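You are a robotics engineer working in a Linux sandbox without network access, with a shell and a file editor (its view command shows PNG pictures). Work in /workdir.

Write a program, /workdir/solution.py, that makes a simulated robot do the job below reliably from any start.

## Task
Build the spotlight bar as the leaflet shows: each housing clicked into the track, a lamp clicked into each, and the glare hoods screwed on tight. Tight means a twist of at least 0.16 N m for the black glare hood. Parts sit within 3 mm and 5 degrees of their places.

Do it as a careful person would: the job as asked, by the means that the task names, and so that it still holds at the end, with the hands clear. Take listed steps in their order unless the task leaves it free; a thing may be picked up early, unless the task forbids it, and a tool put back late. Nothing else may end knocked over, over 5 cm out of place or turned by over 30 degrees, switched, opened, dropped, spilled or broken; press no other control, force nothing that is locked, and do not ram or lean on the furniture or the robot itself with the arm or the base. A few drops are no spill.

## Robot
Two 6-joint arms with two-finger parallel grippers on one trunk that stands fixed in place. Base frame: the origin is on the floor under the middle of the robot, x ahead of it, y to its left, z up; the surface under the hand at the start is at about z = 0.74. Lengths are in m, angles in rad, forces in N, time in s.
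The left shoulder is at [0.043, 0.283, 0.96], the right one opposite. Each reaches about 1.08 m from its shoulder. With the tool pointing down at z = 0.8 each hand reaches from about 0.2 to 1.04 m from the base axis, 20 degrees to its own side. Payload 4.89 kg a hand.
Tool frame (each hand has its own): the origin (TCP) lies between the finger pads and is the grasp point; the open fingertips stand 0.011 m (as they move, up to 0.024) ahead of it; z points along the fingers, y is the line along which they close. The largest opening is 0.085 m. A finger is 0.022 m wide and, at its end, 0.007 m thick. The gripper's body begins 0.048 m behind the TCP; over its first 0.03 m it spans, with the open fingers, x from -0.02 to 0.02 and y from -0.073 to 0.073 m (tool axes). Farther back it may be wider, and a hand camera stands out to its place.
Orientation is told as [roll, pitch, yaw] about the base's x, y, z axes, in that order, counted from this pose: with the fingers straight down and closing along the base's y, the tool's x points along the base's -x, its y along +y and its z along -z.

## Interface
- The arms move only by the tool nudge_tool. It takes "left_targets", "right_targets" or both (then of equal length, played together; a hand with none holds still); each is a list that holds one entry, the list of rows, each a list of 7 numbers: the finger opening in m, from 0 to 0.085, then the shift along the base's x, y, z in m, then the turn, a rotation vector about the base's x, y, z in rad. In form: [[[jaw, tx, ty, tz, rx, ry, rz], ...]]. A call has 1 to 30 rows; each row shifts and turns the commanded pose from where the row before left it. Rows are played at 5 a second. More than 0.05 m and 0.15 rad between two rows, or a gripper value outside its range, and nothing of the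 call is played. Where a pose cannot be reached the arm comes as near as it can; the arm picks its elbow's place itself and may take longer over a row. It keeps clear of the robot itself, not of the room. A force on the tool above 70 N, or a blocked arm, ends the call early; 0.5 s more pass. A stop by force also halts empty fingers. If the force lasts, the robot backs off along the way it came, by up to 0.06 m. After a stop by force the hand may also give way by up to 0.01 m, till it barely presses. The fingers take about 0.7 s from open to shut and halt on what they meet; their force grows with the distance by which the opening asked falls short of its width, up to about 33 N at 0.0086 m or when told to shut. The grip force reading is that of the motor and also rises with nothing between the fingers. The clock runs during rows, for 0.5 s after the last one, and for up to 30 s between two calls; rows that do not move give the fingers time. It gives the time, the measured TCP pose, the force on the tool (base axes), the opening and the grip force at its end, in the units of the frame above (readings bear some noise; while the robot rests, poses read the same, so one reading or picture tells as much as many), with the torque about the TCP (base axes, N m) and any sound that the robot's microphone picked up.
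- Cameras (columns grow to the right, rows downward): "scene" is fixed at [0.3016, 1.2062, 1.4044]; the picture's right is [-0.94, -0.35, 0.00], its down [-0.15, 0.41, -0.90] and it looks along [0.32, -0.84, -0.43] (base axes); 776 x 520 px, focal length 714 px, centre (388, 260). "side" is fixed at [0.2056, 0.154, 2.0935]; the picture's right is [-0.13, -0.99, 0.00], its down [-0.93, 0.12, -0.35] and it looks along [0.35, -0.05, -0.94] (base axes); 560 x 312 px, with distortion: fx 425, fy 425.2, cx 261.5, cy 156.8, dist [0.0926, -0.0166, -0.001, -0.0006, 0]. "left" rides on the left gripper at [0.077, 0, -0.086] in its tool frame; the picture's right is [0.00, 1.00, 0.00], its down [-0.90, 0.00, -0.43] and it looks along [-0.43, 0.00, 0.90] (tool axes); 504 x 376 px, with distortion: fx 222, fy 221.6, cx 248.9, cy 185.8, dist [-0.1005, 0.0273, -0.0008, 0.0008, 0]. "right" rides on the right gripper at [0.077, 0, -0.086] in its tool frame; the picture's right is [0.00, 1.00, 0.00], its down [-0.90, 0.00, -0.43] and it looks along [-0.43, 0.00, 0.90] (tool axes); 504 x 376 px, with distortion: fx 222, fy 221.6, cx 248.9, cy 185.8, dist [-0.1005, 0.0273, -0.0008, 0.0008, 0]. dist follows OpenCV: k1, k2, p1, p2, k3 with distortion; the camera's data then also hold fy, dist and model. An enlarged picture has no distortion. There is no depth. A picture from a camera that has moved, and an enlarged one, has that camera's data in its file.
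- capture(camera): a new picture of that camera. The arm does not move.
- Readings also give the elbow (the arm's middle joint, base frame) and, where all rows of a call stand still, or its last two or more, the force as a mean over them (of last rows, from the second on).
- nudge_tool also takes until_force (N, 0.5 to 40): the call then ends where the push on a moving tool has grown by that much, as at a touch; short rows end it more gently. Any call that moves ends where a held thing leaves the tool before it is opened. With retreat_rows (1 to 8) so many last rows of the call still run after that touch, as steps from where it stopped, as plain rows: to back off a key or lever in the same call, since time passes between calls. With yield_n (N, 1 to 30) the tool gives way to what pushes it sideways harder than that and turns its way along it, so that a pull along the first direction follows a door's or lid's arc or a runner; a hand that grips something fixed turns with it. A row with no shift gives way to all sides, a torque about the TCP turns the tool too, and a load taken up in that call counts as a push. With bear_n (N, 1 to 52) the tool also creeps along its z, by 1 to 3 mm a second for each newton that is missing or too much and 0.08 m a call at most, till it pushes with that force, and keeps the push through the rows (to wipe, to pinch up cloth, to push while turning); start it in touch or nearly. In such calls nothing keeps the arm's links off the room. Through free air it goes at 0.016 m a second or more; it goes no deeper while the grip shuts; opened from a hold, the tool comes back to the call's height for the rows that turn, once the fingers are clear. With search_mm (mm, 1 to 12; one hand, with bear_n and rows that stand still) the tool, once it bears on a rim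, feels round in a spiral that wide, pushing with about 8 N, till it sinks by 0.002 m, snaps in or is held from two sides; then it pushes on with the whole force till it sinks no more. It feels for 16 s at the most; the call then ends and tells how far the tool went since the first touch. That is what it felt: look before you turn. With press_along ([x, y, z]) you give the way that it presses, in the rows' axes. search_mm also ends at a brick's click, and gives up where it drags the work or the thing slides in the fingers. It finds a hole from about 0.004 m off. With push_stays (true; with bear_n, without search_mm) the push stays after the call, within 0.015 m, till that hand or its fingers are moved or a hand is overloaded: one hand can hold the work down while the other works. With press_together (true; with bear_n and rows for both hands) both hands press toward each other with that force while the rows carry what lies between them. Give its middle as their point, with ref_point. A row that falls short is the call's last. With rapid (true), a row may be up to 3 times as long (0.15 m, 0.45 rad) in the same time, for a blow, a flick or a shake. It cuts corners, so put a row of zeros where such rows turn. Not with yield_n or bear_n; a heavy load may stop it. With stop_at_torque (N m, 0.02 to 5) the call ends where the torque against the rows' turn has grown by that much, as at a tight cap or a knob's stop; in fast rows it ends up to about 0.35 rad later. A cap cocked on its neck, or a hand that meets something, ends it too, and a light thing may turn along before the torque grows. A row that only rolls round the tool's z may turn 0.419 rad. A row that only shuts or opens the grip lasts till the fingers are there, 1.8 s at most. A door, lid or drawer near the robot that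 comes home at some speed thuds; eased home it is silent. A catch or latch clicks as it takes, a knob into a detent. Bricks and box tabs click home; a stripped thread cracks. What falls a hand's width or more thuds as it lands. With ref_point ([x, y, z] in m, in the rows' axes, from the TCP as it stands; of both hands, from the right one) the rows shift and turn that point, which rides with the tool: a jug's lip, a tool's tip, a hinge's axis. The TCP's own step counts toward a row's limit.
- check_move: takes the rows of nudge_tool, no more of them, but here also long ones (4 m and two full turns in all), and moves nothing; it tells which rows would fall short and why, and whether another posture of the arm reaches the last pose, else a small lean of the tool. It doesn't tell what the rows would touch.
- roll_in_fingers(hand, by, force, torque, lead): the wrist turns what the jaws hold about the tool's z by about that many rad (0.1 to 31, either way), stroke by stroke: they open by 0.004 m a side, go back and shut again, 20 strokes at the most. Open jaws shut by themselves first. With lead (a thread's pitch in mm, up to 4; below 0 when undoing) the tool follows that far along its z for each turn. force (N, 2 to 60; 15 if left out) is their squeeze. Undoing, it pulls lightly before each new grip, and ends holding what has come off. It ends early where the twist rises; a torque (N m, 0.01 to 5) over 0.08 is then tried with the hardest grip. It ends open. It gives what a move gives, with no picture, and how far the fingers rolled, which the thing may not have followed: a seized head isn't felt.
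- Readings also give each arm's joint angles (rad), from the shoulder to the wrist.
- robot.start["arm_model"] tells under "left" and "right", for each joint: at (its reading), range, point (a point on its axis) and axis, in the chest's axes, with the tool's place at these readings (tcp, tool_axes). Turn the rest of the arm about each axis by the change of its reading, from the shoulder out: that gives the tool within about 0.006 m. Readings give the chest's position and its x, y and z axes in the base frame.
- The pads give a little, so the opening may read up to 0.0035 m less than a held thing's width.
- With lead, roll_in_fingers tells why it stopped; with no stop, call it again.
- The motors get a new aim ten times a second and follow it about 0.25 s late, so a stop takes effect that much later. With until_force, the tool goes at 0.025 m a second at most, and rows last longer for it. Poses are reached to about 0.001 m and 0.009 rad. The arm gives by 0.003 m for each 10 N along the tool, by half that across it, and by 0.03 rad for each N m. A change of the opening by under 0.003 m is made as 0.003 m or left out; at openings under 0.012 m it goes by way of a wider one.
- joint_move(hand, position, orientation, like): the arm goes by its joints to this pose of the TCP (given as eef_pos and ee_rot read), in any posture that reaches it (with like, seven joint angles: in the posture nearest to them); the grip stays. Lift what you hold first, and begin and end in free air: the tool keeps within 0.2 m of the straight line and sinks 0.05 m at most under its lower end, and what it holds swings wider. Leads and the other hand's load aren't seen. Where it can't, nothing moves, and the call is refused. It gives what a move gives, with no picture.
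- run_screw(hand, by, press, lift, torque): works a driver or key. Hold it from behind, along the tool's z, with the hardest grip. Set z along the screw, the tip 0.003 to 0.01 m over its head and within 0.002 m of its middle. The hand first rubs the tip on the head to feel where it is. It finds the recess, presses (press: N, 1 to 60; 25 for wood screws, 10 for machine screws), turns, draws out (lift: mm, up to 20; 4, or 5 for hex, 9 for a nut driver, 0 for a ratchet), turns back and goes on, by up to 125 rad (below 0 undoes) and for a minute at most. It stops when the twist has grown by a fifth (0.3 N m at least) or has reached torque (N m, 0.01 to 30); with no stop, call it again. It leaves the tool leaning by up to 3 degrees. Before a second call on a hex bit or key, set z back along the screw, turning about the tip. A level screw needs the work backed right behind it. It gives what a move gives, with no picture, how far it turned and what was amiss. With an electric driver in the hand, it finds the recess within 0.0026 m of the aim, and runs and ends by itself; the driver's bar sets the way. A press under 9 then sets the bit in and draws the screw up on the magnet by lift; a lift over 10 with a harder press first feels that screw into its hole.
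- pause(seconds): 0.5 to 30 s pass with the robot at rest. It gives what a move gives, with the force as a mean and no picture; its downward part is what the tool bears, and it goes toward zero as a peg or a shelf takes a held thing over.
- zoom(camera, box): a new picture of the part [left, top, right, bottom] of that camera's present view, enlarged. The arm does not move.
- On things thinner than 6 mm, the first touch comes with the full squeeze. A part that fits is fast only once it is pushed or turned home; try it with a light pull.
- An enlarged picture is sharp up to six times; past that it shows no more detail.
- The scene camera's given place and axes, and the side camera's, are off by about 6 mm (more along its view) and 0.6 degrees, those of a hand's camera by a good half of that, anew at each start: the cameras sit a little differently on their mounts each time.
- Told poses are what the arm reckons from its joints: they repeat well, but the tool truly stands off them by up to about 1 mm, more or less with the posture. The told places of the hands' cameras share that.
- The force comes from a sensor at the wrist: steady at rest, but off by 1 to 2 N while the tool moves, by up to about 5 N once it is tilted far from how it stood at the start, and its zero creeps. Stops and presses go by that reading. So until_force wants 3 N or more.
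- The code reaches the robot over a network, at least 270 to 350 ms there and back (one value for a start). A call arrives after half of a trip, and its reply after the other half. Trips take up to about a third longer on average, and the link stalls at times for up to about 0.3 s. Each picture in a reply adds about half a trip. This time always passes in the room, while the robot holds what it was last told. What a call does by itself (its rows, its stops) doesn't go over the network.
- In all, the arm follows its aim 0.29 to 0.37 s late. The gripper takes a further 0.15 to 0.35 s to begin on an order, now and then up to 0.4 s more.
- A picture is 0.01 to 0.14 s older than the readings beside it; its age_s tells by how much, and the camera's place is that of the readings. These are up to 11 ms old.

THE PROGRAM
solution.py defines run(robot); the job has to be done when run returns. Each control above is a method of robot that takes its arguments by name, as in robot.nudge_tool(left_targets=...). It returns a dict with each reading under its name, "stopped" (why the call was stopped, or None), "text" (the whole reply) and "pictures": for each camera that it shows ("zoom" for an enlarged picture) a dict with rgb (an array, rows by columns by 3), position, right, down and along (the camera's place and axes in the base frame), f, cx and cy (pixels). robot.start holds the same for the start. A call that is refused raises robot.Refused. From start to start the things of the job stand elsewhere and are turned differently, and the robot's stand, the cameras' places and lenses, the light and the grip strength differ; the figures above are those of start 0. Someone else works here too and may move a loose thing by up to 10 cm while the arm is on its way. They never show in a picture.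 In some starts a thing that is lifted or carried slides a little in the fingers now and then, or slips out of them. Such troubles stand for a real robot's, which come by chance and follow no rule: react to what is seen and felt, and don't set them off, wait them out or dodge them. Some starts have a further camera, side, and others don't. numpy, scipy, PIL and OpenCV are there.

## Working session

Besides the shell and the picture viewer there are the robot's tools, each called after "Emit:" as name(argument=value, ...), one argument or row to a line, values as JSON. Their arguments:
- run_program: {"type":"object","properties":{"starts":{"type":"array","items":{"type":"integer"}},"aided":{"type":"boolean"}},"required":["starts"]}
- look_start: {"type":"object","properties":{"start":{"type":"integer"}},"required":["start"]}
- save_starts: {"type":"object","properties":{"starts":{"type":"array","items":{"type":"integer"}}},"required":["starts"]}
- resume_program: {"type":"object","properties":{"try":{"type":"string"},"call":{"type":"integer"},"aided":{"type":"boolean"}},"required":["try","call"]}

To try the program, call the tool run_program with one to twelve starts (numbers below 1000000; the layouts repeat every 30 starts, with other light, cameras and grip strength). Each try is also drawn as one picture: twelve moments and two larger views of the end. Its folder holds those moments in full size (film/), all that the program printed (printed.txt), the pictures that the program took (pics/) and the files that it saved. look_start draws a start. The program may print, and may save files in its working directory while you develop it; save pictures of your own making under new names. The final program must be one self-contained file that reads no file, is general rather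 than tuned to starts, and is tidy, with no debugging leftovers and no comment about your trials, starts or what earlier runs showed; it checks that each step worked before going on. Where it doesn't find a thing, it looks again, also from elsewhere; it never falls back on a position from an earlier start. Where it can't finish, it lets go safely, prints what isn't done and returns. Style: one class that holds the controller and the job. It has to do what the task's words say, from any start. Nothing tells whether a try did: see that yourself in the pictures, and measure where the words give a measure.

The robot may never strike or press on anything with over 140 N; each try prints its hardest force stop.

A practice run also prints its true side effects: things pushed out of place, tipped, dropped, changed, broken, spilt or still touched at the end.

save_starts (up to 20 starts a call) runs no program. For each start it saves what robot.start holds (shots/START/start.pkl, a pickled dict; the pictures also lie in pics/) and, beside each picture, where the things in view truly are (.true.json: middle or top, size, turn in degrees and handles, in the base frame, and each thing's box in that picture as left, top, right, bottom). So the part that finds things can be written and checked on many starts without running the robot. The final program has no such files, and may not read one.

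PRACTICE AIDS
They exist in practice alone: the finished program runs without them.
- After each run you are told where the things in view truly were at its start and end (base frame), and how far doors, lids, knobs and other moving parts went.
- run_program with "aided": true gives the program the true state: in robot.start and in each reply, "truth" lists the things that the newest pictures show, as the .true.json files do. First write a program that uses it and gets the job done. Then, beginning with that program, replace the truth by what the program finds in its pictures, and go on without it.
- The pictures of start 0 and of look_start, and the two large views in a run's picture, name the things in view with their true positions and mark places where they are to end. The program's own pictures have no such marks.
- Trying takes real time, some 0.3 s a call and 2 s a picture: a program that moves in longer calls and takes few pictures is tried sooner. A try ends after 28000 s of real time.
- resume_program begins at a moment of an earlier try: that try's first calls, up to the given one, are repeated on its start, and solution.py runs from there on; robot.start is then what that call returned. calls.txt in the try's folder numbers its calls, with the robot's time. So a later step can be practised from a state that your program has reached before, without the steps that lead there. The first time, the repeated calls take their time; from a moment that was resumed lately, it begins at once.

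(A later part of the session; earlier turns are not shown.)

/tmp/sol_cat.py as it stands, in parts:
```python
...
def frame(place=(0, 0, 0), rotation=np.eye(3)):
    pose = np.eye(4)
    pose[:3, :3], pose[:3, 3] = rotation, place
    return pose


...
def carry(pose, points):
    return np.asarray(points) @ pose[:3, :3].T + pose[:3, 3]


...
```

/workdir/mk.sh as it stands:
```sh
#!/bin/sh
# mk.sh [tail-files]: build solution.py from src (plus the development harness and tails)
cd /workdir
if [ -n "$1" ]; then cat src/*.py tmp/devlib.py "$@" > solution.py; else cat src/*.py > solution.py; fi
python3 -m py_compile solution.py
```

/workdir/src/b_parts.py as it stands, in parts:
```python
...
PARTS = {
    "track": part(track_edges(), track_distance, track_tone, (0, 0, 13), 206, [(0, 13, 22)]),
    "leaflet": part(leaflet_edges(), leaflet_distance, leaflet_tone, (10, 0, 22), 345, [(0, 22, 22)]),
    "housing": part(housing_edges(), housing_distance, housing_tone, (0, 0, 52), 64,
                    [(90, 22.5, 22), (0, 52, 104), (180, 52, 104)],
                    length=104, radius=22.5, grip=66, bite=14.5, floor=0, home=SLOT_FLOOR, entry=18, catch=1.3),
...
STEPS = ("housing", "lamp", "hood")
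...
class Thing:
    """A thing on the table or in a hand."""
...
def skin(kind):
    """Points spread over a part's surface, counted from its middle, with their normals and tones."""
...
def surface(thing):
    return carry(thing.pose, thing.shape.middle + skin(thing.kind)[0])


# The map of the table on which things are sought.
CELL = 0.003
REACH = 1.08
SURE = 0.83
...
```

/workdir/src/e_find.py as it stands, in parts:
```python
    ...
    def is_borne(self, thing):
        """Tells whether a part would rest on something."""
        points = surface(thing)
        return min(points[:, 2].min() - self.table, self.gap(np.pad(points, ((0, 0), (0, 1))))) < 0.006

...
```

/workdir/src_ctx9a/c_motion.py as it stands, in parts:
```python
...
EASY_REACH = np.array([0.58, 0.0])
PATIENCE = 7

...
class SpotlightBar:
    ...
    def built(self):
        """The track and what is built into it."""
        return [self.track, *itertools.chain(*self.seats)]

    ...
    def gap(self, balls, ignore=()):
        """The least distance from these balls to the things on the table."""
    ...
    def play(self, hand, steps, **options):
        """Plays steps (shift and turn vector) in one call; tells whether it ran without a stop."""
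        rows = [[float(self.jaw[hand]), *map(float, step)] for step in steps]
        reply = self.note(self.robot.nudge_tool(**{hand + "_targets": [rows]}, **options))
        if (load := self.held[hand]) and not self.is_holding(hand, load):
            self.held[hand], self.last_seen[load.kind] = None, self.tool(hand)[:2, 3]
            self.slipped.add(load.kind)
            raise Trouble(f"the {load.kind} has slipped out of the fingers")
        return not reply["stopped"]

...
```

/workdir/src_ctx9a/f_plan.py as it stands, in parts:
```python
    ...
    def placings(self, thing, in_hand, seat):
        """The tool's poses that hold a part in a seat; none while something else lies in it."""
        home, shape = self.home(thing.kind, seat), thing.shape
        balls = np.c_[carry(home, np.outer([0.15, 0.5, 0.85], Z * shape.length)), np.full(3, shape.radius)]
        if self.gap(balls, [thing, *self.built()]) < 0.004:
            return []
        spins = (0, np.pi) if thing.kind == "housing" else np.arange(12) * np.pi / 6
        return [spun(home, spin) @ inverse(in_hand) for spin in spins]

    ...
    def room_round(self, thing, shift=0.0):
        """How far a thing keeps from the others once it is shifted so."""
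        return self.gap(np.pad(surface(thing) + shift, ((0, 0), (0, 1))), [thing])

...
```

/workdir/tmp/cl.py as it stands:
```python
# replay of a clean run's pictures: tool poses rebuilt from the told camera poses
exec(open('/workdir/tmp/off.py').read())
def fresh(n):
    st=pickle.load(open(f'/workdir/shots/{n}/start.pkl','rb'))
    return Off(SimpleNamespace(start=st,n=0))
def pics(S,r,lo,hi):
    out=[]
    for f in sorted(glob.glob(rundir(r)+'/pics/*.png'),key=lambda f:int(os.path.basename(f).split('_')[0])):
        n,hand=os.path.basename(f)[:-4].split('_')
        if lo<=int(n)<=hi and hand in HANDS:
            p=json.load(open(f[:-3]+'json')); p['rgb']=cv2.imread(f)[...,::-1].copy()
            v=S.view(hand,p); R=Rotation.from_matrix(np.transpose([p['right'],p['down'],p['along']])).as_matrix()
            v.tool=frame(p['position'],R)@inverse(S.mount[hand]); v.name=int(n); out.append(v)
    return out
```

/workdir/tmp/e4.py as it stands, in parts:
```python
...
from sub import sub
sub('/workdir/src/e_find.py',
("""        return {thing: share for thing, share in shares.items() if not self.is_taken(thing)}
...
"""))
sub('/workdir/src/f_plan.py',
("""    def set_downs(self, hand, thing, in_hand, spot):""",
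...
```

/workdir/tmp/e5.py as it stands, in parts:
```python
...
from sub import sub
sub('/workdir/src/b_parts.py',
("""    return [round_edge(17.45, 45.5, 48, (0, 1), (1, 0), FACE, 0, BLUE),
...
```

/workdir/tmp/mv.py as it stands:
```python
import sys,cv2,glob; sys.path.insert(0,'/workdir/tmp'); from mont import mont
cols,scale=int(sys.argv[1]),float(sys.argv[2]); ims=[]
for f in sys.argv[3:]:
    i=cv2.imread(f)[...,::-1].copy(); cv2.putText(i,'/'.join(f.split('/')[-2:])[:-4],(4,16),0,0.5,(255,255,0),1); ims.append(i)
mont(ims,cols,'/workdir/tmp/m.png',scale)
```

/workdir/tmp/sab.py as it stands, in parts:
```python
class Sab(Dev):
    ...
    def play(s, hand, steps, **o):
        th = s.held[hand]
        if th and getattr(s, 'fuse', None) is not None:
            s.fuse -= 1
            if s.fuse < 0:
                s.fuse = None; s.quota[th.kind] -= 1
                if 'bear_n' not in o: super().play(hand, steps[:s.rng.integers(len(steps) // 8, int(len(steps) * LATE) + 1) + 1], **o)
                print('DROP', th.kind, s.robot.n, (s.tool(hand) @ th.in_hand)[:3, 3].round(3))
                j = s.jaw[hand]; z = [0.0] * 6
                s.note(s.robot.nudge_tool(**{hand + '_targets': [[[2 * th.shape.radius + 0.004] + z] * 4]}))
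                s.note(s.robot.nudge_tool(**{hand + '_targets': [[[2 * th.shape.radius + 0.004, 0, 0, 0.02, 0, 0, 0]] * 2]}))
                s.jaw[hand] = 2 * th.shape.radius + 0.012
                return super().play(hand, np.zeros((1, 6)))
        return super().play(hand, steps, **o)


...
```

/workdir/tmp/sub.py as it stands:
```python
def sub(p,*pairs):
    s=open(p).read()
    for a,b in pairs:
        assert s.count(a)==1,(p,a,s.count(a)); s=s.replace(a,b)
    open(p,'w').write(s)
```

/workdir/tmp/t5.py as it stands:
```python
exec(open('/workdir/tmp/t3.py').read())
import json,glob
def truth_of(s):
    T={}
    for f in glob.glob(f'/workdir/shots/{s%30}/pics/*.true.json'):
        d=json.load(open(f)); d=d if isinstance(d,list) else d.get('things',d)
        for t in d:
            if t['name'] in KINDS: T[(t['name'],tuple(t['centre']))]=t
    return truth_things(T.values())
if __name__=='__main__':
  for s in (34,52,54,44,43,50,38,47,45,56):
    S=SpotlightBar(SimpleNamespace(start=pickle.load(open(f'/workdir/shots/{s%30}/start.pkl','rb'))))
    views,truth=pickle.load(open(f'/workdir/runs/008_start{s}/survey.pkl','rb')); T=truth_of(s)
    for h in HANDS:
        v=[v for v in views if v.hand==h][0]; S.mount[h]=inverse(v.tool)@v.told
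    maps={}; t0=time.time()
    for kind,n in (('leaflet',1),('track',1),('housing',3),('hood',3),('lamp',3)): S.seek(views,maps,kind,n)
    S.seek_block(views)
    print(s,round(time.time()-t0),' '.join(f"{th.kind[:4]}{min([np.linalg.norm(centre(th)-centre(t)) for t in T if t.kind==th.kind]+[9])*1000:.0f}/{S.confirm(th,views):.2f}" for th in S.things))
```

```bash
cd /workdir; sed -n 36,260p runs/037_start748/calls.txt | sed 's/nudge_tool/n/; s/ s / /' | tr '\n' ';'; echo; ls runs/037_start748/pics | grep png | sed -n 20,120p | tr '\n' ' '; ls runs/037_start748
```

```text
36 107.4 n;37 107.7 capture;38 114.4 n;39 114.7 capture;40 125.3 n;41 126.5 n;42 126.8 capture;43 129.4 n;44 133.4 n;45 135.0 n;46 136.9 n;47 139.1 n;48 143.3 n;49 143.7 capture;50 146.9 n;51 147.2 capture;52 150.6 n;53 150.9 capture;54 154.1 n;55 154.4 capture;56 158.4 n;57 161.0 n;58 161.4 capture;59 164.6 n;60 164.9 capture;61 168.3 n;62 168.6 capture;63 171.8 n;64 172.1 capture;65 183.3 n;66 188.2 n;67 188.6 capture;68 191.1 n;69 195.0 n;70 196.6 n;71 198.8 n;72 202.1 n;73 204.3 n;74 207.1 n;75 207.4 capture;76 210.6 n;77 211.0 capture;78 214.2 n;79 214.5 capture;80 217.6 n;81 218.0 capture;82 222.0 n;83 224.6 n;84 224.9 capture;85 228.1 n;86 228.4 capture;87 231.8 n;88 232.1 capture;89 235.3 n;90 235.6 capture;91 269.6 n;92 274.5 n;93 274.8 capture;94 277.4 n;95 281.4 n;96 282.9 n;97 285.1 n;98 290.3 n;99 290.7 zoom;100 291.2 capture;101 291.8 zoom;102 296.1 n;103 298.7 n;104 301.1 n;105 304.0 n;106 306.2 n;107 312.2 n;108 319.4 n;109 321.6 n;110 321.9 capture;111 324.5 n;112 328.5 n;113 330.3 n;114 332.6 n;115 339.8 n;116 341.0 n;117 341.3 zoom;118 341.9 capture;119 342.6 zoom;120 346.2 n;121 348.4 n;122 350.7 n;123 351.0 zoom;124 351.6 capture;125 352.1 zoom;126 355.7 n;127 357.9 n;128 362.8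 n;129 367.6 n;130 369.2 n;131 371.4 n;132 377.9 n;133 380.5 n;134 380.8 capture;135 384.0 n;136 384.3 capture;137 387.5 n;138 387.8 capture;139 391.1 n;140 391.4 capture;141 395.4 n;142 398.0 n;143 398.3 capture;144 401.5 n;145 401.8 capture;146 405.2 n;147 405.5 capture;148 408.7 n;149 409.1 capture;150 415.4 n;151 420.2 n;152 420.6 capture;153 423.1 n;154 427.1 n;155 428.8 n;156 430.7 n;157 432.9 n;158 436.6 n;159 436.9 capture;160 440.1 n;161 440.4 capture;162 443.8 n;163 444.2 capture;164 447.3 n;165 447.7 capture;166 451.6 n;167 454.3 n;168 454.6 capture;169 457.8 n;170 458.1 capture;171 461.5 n;172 461.8 capture;173 465.0 n;174 465.4 capture;175 476.9 n;176 482.0 n;177 482.3 capture;178 484.9 n;179 488.9 n;180 490.5 n;181 492.7 n;182 497.0 n;183 497.3 zoom;184 497.8 capture;185 498.5 zoom;186 502.1 n;187 504.3 n;188 506.6 n;189 506.9 zoom;190 507.4 capture;191 508.2 zoom;192 511.8 n;193 514.0 n;194 519.1 n;195 523.9 n;196 525.9 n;197 528.1 n;198 532.2 n;199 532.5 capture;200 535.7 n;201 536.0 capture;202 539.4 n;203 539.8 capture;204 543.0 n;205 543.3 capture;206 547.3 n;207 549.9 n;208 550.2 capture;209 553.4 n;210 553.7 capture;211 556.9 n;212 557.3 capture;213 560.5 n;214 560.9 capture;215 567.7 n;216 572.8 n;217 573.1 capture;218 575.7 n;219 577.3 n;220 581.3 n;221 583.1 n;222 585.3 n;223 590.1 n;224 590.4 zoom;225 590.9 capture;226 591.5 zoom;227 595.1 n;228 597.3 n;229 604.4 n;230 604.8 zoom;231 605.2 capture;232 606.0 zoom;233 610.2 n;234 612.8 n;235 615.2 n;236 617.6 n;237 619.8 n;238 627.9 n;239 629.9 n;240 630.2 capture;241 632.9 n;242 636.9 n;243 638.7 n;244 640.5 n;245 642.7 n;246 646.6 n;247 646.9 capture;248 650.1 n;249 650.5 capture;250 653.6 n;251 654.0 capture;252 657.2 n;253 657.5 capture;254 661.5 n;255 664.1 n;256 664.5 capture;257 667.6 n;258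 668.0 capture;259 671.2 n;260 671.5 capture;
046_left.png 048_left.png 051_left.png 055_left.png 064_left.png 066_left.png 068_left.png 071_left.png 075_right.png 077_right.png 079_right.png 082_right.png 086_left.png 096_left.png 098_left.png 100_left.png 102_left.png 106_right.png 108_right.png 110_right.png 113_right.png 117_left.png 124_zoom.png 125_left.png 126_zoom.png 137_right.png 145_zoom.png 146_right.png 147_zoom.png 151_zoom.png 152_right.png 153_zoom.png 164_left.png 166_left.png 168_left.png 170_left.png 174_right.png 176_right.png 178_right.png 180_right.png 184_left.png 191_left.png 193_left.png 196_left.png 198_left.png 201_right.png 203_right.png 205_right.png 207_right.png 211_left.png 217_zoom.png 218_left.png 219_zoom.png 224_zoom.png 225_left.png 226_zoom.png 235_left.png 237_left.png 239_left.png 241_left.png 244_right.png 246_right.png 248_right.png 251_right.png 254_left.png 262_zoom.png 263_left.png 264_zoom.png 268_zoom.png 269_left.png 270_zoom.png 279_left.png 286_left.png 288_left.png 290_left.png 292_left.png 296_right.png 298_right.png 300_right.png 302_right.png 305_left.png 316_left.png 323_zoom.png 324_left.png 325_zoom.png 332_left.png 339_zoom.png 341_left.png 342_zoom.png 351_right.png 358_zoom.png 359_right.png 360_zoom.png 368_left.png 375_zoom.png 376_left.png 377_zoom.png 384_left.png 390_zoom.png 391_left.png 392_zoom.png calls.txt
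film
film.png
pics
printed.txt
solution.py
```

View /workdir/runs/037_start748/film.png

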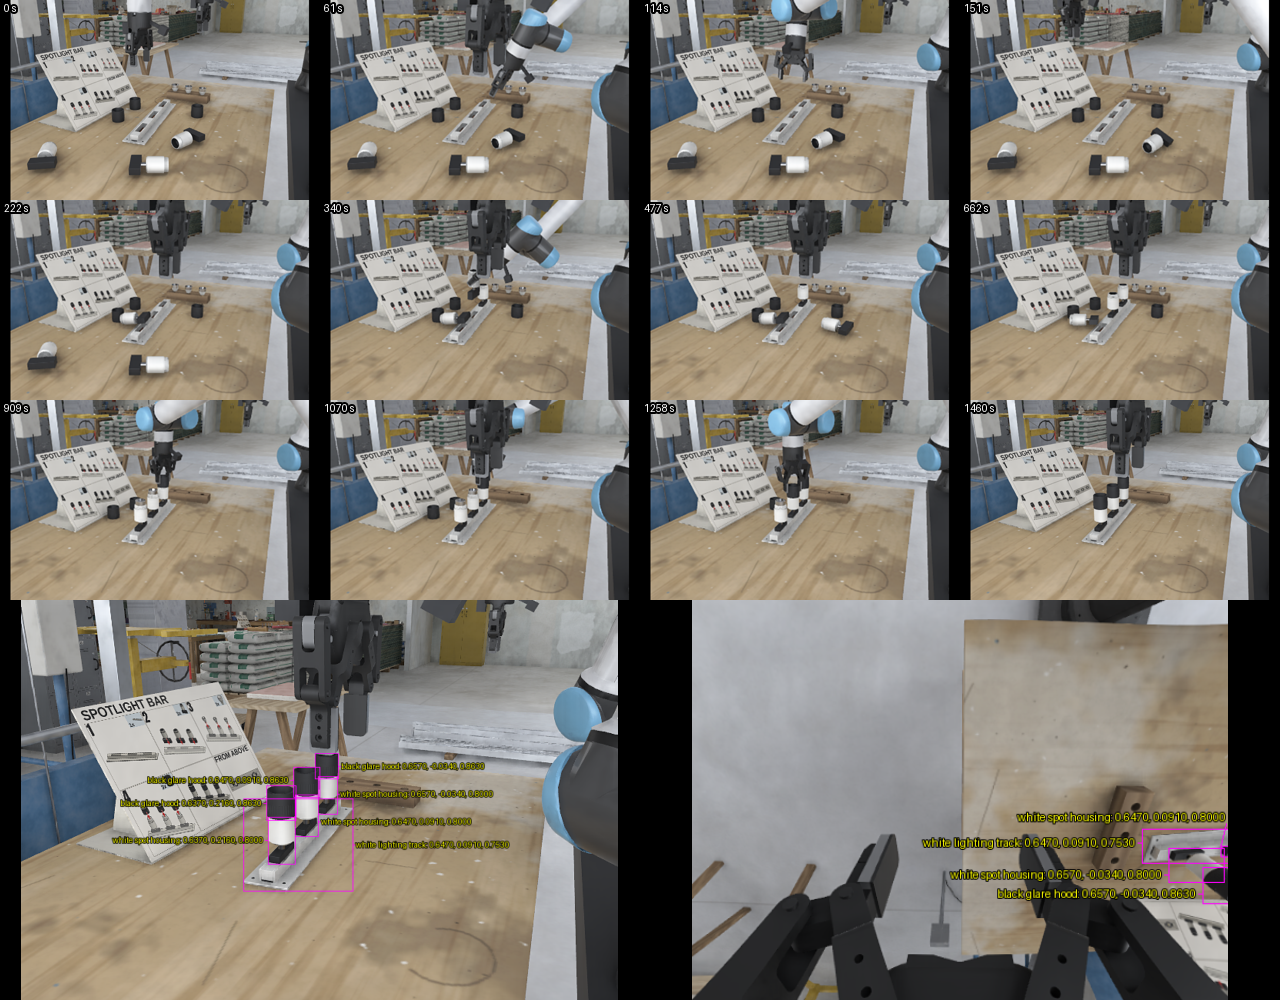

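```bash
cd /workdir/runs/037_start748/pics; python3 /workdir/tmp/mv.py 4 0.8 $(for f in 100_left 145_zoom 146_right 147_zoom 152_right 153_zoom 168_left 218_left 219_zoom 225_left 263_left 264_zoom 269_left 270_zoom 279_left 305_left; do echo $PWD/$f.png; done)
```

```text
(no output)
```

View /workdir/tmp/m.png

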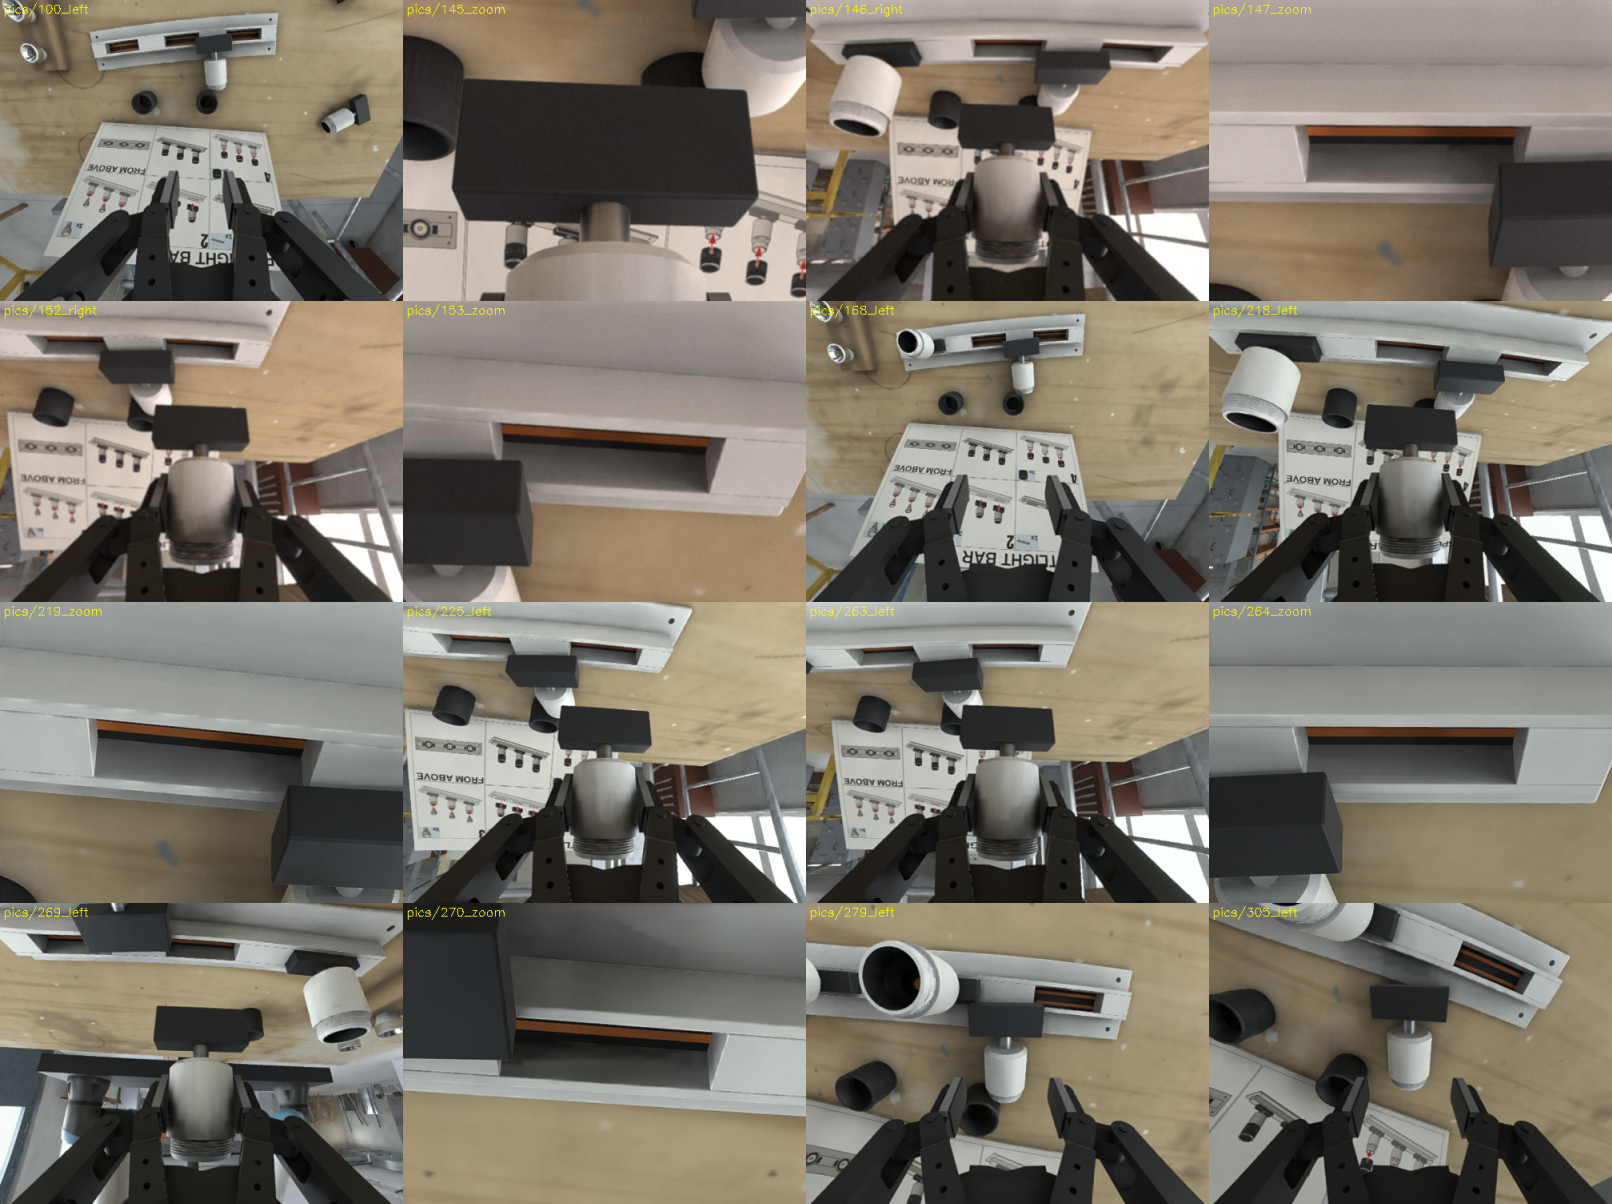

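```bash
cd /workdir && python3 - <<'EOF'
import sys; sys.path.insert(0,'tmp')
from sub import sub
sub('src/f_plan.py',
('''        """The tool's poses that hold a part in a seat; none while something else lies in it."""
        home, shape = self.home(thing.kind, seat), thing.shape
        balls = np.c_[carry(home, np.outer([0.15, 0.5, 0.85], Z * shape.length)), np.full(3, shape.radius)]
        if self.gap(balls, [thing, *self.built()]) < 0.004:
''','''        """The tool's poses that hold a part in a seat; none while something else lies in its way there."""
        home = self.home(thing.kind, seat)
        swept = np.vstack([surface(Thing(thing.kind, home)) + Z * lift for lift in (0, 0.015, 0.03, 0.045)])
        if self.gap(as_balls(swept), [thing, *self.built()]) < 0.004:
'''),
('''self.gap(np.pad(surface(thing) + shift, ((0, 0), (0, 1))), [thing])''','''self.gap(as_balls(surface(thing) + shift), [thing])'''))
sub('src/e_find.py',('''self.gap(np.pad(points, ((0, 0), (0, 1))))''','''self.gap(as_balls(points))'''))
sub('src/b_parts.py',('''    return carry(thing.pose, thing.shape.middle + skin(thing.kind)[0])
''','''    return carry(thing.pose, thing.shape.middle + skin(thing.kind)[0])


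def as_balls(points):
    return np.c_[points, np.zeros(len(points))]
'''))
sub('src/c_motion.py',('PATIENCE = 7','PATIENCE = 10'))
EOF
cat > tmp/q5.py <<'EOF'
exec(open('/workdir/tmp/cl.py').read())
for k in STEPS:
    p=skin(k)[0]+PARTS[k].middle; print(k,len(p),np.round(p.min(0)*1000),np.round(p.max(0)*1000))
p=skin('housing')[0]+PARTS['housing'].middle; f=p[(p[:,2]<0.031)]
for c in itertools.product((-.035,.035),(-.01,.01)): print(c,np.round(1000*np.linalg.norm(f[:,:2]-c,axis=1).min(),1))
S=fresh(741); S.track.pose=frame((0.7,0,0.74)); th=Thing('housing',frame((0.5,0.2,0.74)))
S.things+=[Thing('hood',frame((0.7+0.05*i,0.1,0.74))) for i in range(10)]
t=time.time()
for i in range(200): S.placings(th,frame(),1)
print((time.time()-t)/200)
EOF
python3 tmp/q5.py; cat tmp/mock.py | head -70
```

```text
housing 176 [-35. -22.  -0.] [ 35.  22. 104.]
lamp 212 [-17. -17.  -0.] [17. 17. 46.]
hood 317 [-24. -24.  -0.] [24. 24. 45.]
(-0.035, -0.01) 0.0
(-0.035, 0.01) 0.0
(0.035, -0.01) 1.2
(0.035, 0.01) 0.0
0.0007156693935394287
exec(open('/workdir/tmp/t5.py').read().split("if __name__")[0])
class Mock(SpotlightBar):
    """kinematics only"""
    def setpose(s,h,pose):
        q=s.solve(h,pose,s.joints(h),spare=0.0)
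        if q is None: s.log.append('IKFAIL'); return False
        a=np.zeros(7); a[TURNING]=q; s.now[h+'_joint angles']=a; s.now[h+'_eef_pos']=pose[:3,3].copy(); s.now[h+'_ee_rot']=Rotation.from_matrix(pose[:3,:3]@DOWN).as_euler('xyz'); return True
    def shut_on(s,*a): super().shut_on(*a); return True
    def play(s,h,steps,**k):
        s.calls+=1; s.now['stopped']=None
        assert len(steps)<=30
        for st in steps:
            s.rows+=1; p=s.tool(h); assert np.linalg.norm(st[:3])<=0.05 and np.linalg.norm(st[3:])<=(0.419 if abs(st[3])+abs(st[4])==0 else 0.15),st
            if not s.setpose(h,frame(p[:3,3]+st[:3],turn(st[3:])@p[:3,:3])): break
        s.now[h+'_width']=s.jaw[h]+0.011*(s.held[h] is not None or s.jaw[h] in (0.037,))
        return True
    def look(s,h,*a): s.pics+=1; return SimpleNamespace(tool=s.tool(h))
    def confirm(s,*a): return 1.0
    def fit(s,*a,**k): return 1.0
    def check_neighbours(s,v): pass
    def is_holding(s,*a): return True
    def measure_load(s,*a): pass
    def click_home(s,*a): return True
    def lower(s,h,by,f):
        if s.held[h]: by-=0.003
        s.slide(h,shifted(s.tool(h),-Z*by)); return False
    def pick(s,th,h,lean,pose,op):
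        s.log.append(f'{th.kind[:3]}:{h[0]}{lean:.1f}{"n" if op<2*th.shape.radius+0.01 else ""}'); return super().pick(th,h,lean,pose,op)
    def set_down(s,*a): s.log.append('DOWN'); return super().set_down(*a)
    def press_home(s,*a): return True
    def find_threaded_end(s,*a): return True
    def roll(s,*a,**k):
        super().roll(*a,**k)
        for t in s.known('hood'): t.turned=10*(t in s.built())
        return not k
    def draw_tight(s,*a): return True
    def tighten(s,seat):
        p=s.cheapest(s.swing(h,seat) for h in HANDS); s.log.append('[%s%.1f/%.1f]'%(p[2][0],p[1],np.arccos(-p[3][2,2])) if p else '[none]'); super().tighten(seat)
    def travel(s,h,g):
        ok=super().travel(h,g)
        if not ok: s.log.append('NOWAY')
        return ok
LEAF=pickle.load(open('/workdir/tmp/leaf.pkl','rb')) if os.path.exists('/workdir/tmp/leaf.pkl') else {}
def setup(s):
    S=Mock(SimpleNamespace(start=pickle.load(open(f'/workdir/shots/{s}/start.pkl','rb')))); S.calls=S.pics=S.rows=0; S.log=[]
    T=truth_of(s); S.track=next(t for t in T if t.kind=='track'); S.things=T
    if not S.known('leaflet') and s in LEAF: S.things.append(Thing('leaflet',LEAF[s]))
    return S
if __name__=='__main__':
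  for s in map(int,sys.argv[1:]):
    S=setup(s); t0=time.time(); n=[len(S.known(k)) for k in ('leaflet','housing','lamp','hood','block')]
    try:
        S.survey(FIRST_SURVEY)
        for h in HANDS[::-1]:
            p=S.pics; S.calibrate(h); S.log.append(f'cal{S.pics-p}')
        while S.next_step(): assert len(S.log)<60
        for h in HANDS: S.make_way(h)
        res='ok'
    except Trouble as e: res='TROUBLE '+str(e)
    print(s,n,res,f'{time.time()-t0:.0f}s',S.calls,S.pics,S.rows,' '.join(S.log),flush=True)
```

```bash
cd /workdir && (OMP_NUM_THREADS=1 python3 tmp/mock.py $(seq 0 14) > tmp/m0.txt 2>&1 &  OMP_NUM_THREADS=1 python3 tmp/mock.py $(seq 15 29) > tmp/m1.txt 2>&1; wait); cut -c1-60 tmp/m0.txt tmp/m1.txt | awk '{print $1,$7,$8}' | tr '\n' ';'; grep -c "IKFAIL\|NOWAY" tmp/m0.txt tmp/m1.txt
sed -i "s/^QUOTA = .*/QUOTA = {'housing': 4, 'lamp': 0, 'hood': 0}; UPTO = 3; FUSES = [0, 0, 0, 0, 0, 1]; LATE = 0.97/; s#s.rng.integers(len(steps) // 8, #s.rng.integers(len(steps) // 3, #" tmp/sab.py; ./mk.sh tmp/dev1.py tmp/sab.py
```

```text
0 ok 13s;1 ok 11s;2 ok 10s;3 ok 11s;4 ok 12s;5 ok 13s;6 ok 14s;7 ok 12s;8 ok 10s;9 ok 10s;10 ok 10s;11 ok 13s;12 ok 9s;13 ok 12s;14 ok 15s;15 ok 12s;16 ok 9s;17 ok 11s;18 ok 12s;19 ok 10s;20 ok 13s;21 ok 11s;22 ok 10s;23 ok 12s;24 ok 12s;25 ok 12s;26 ok 14s;27 ok 12s;28 ok 12s;29 ok 11s;tmp/m0.txt:0
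tmp/m1.txt:0
```

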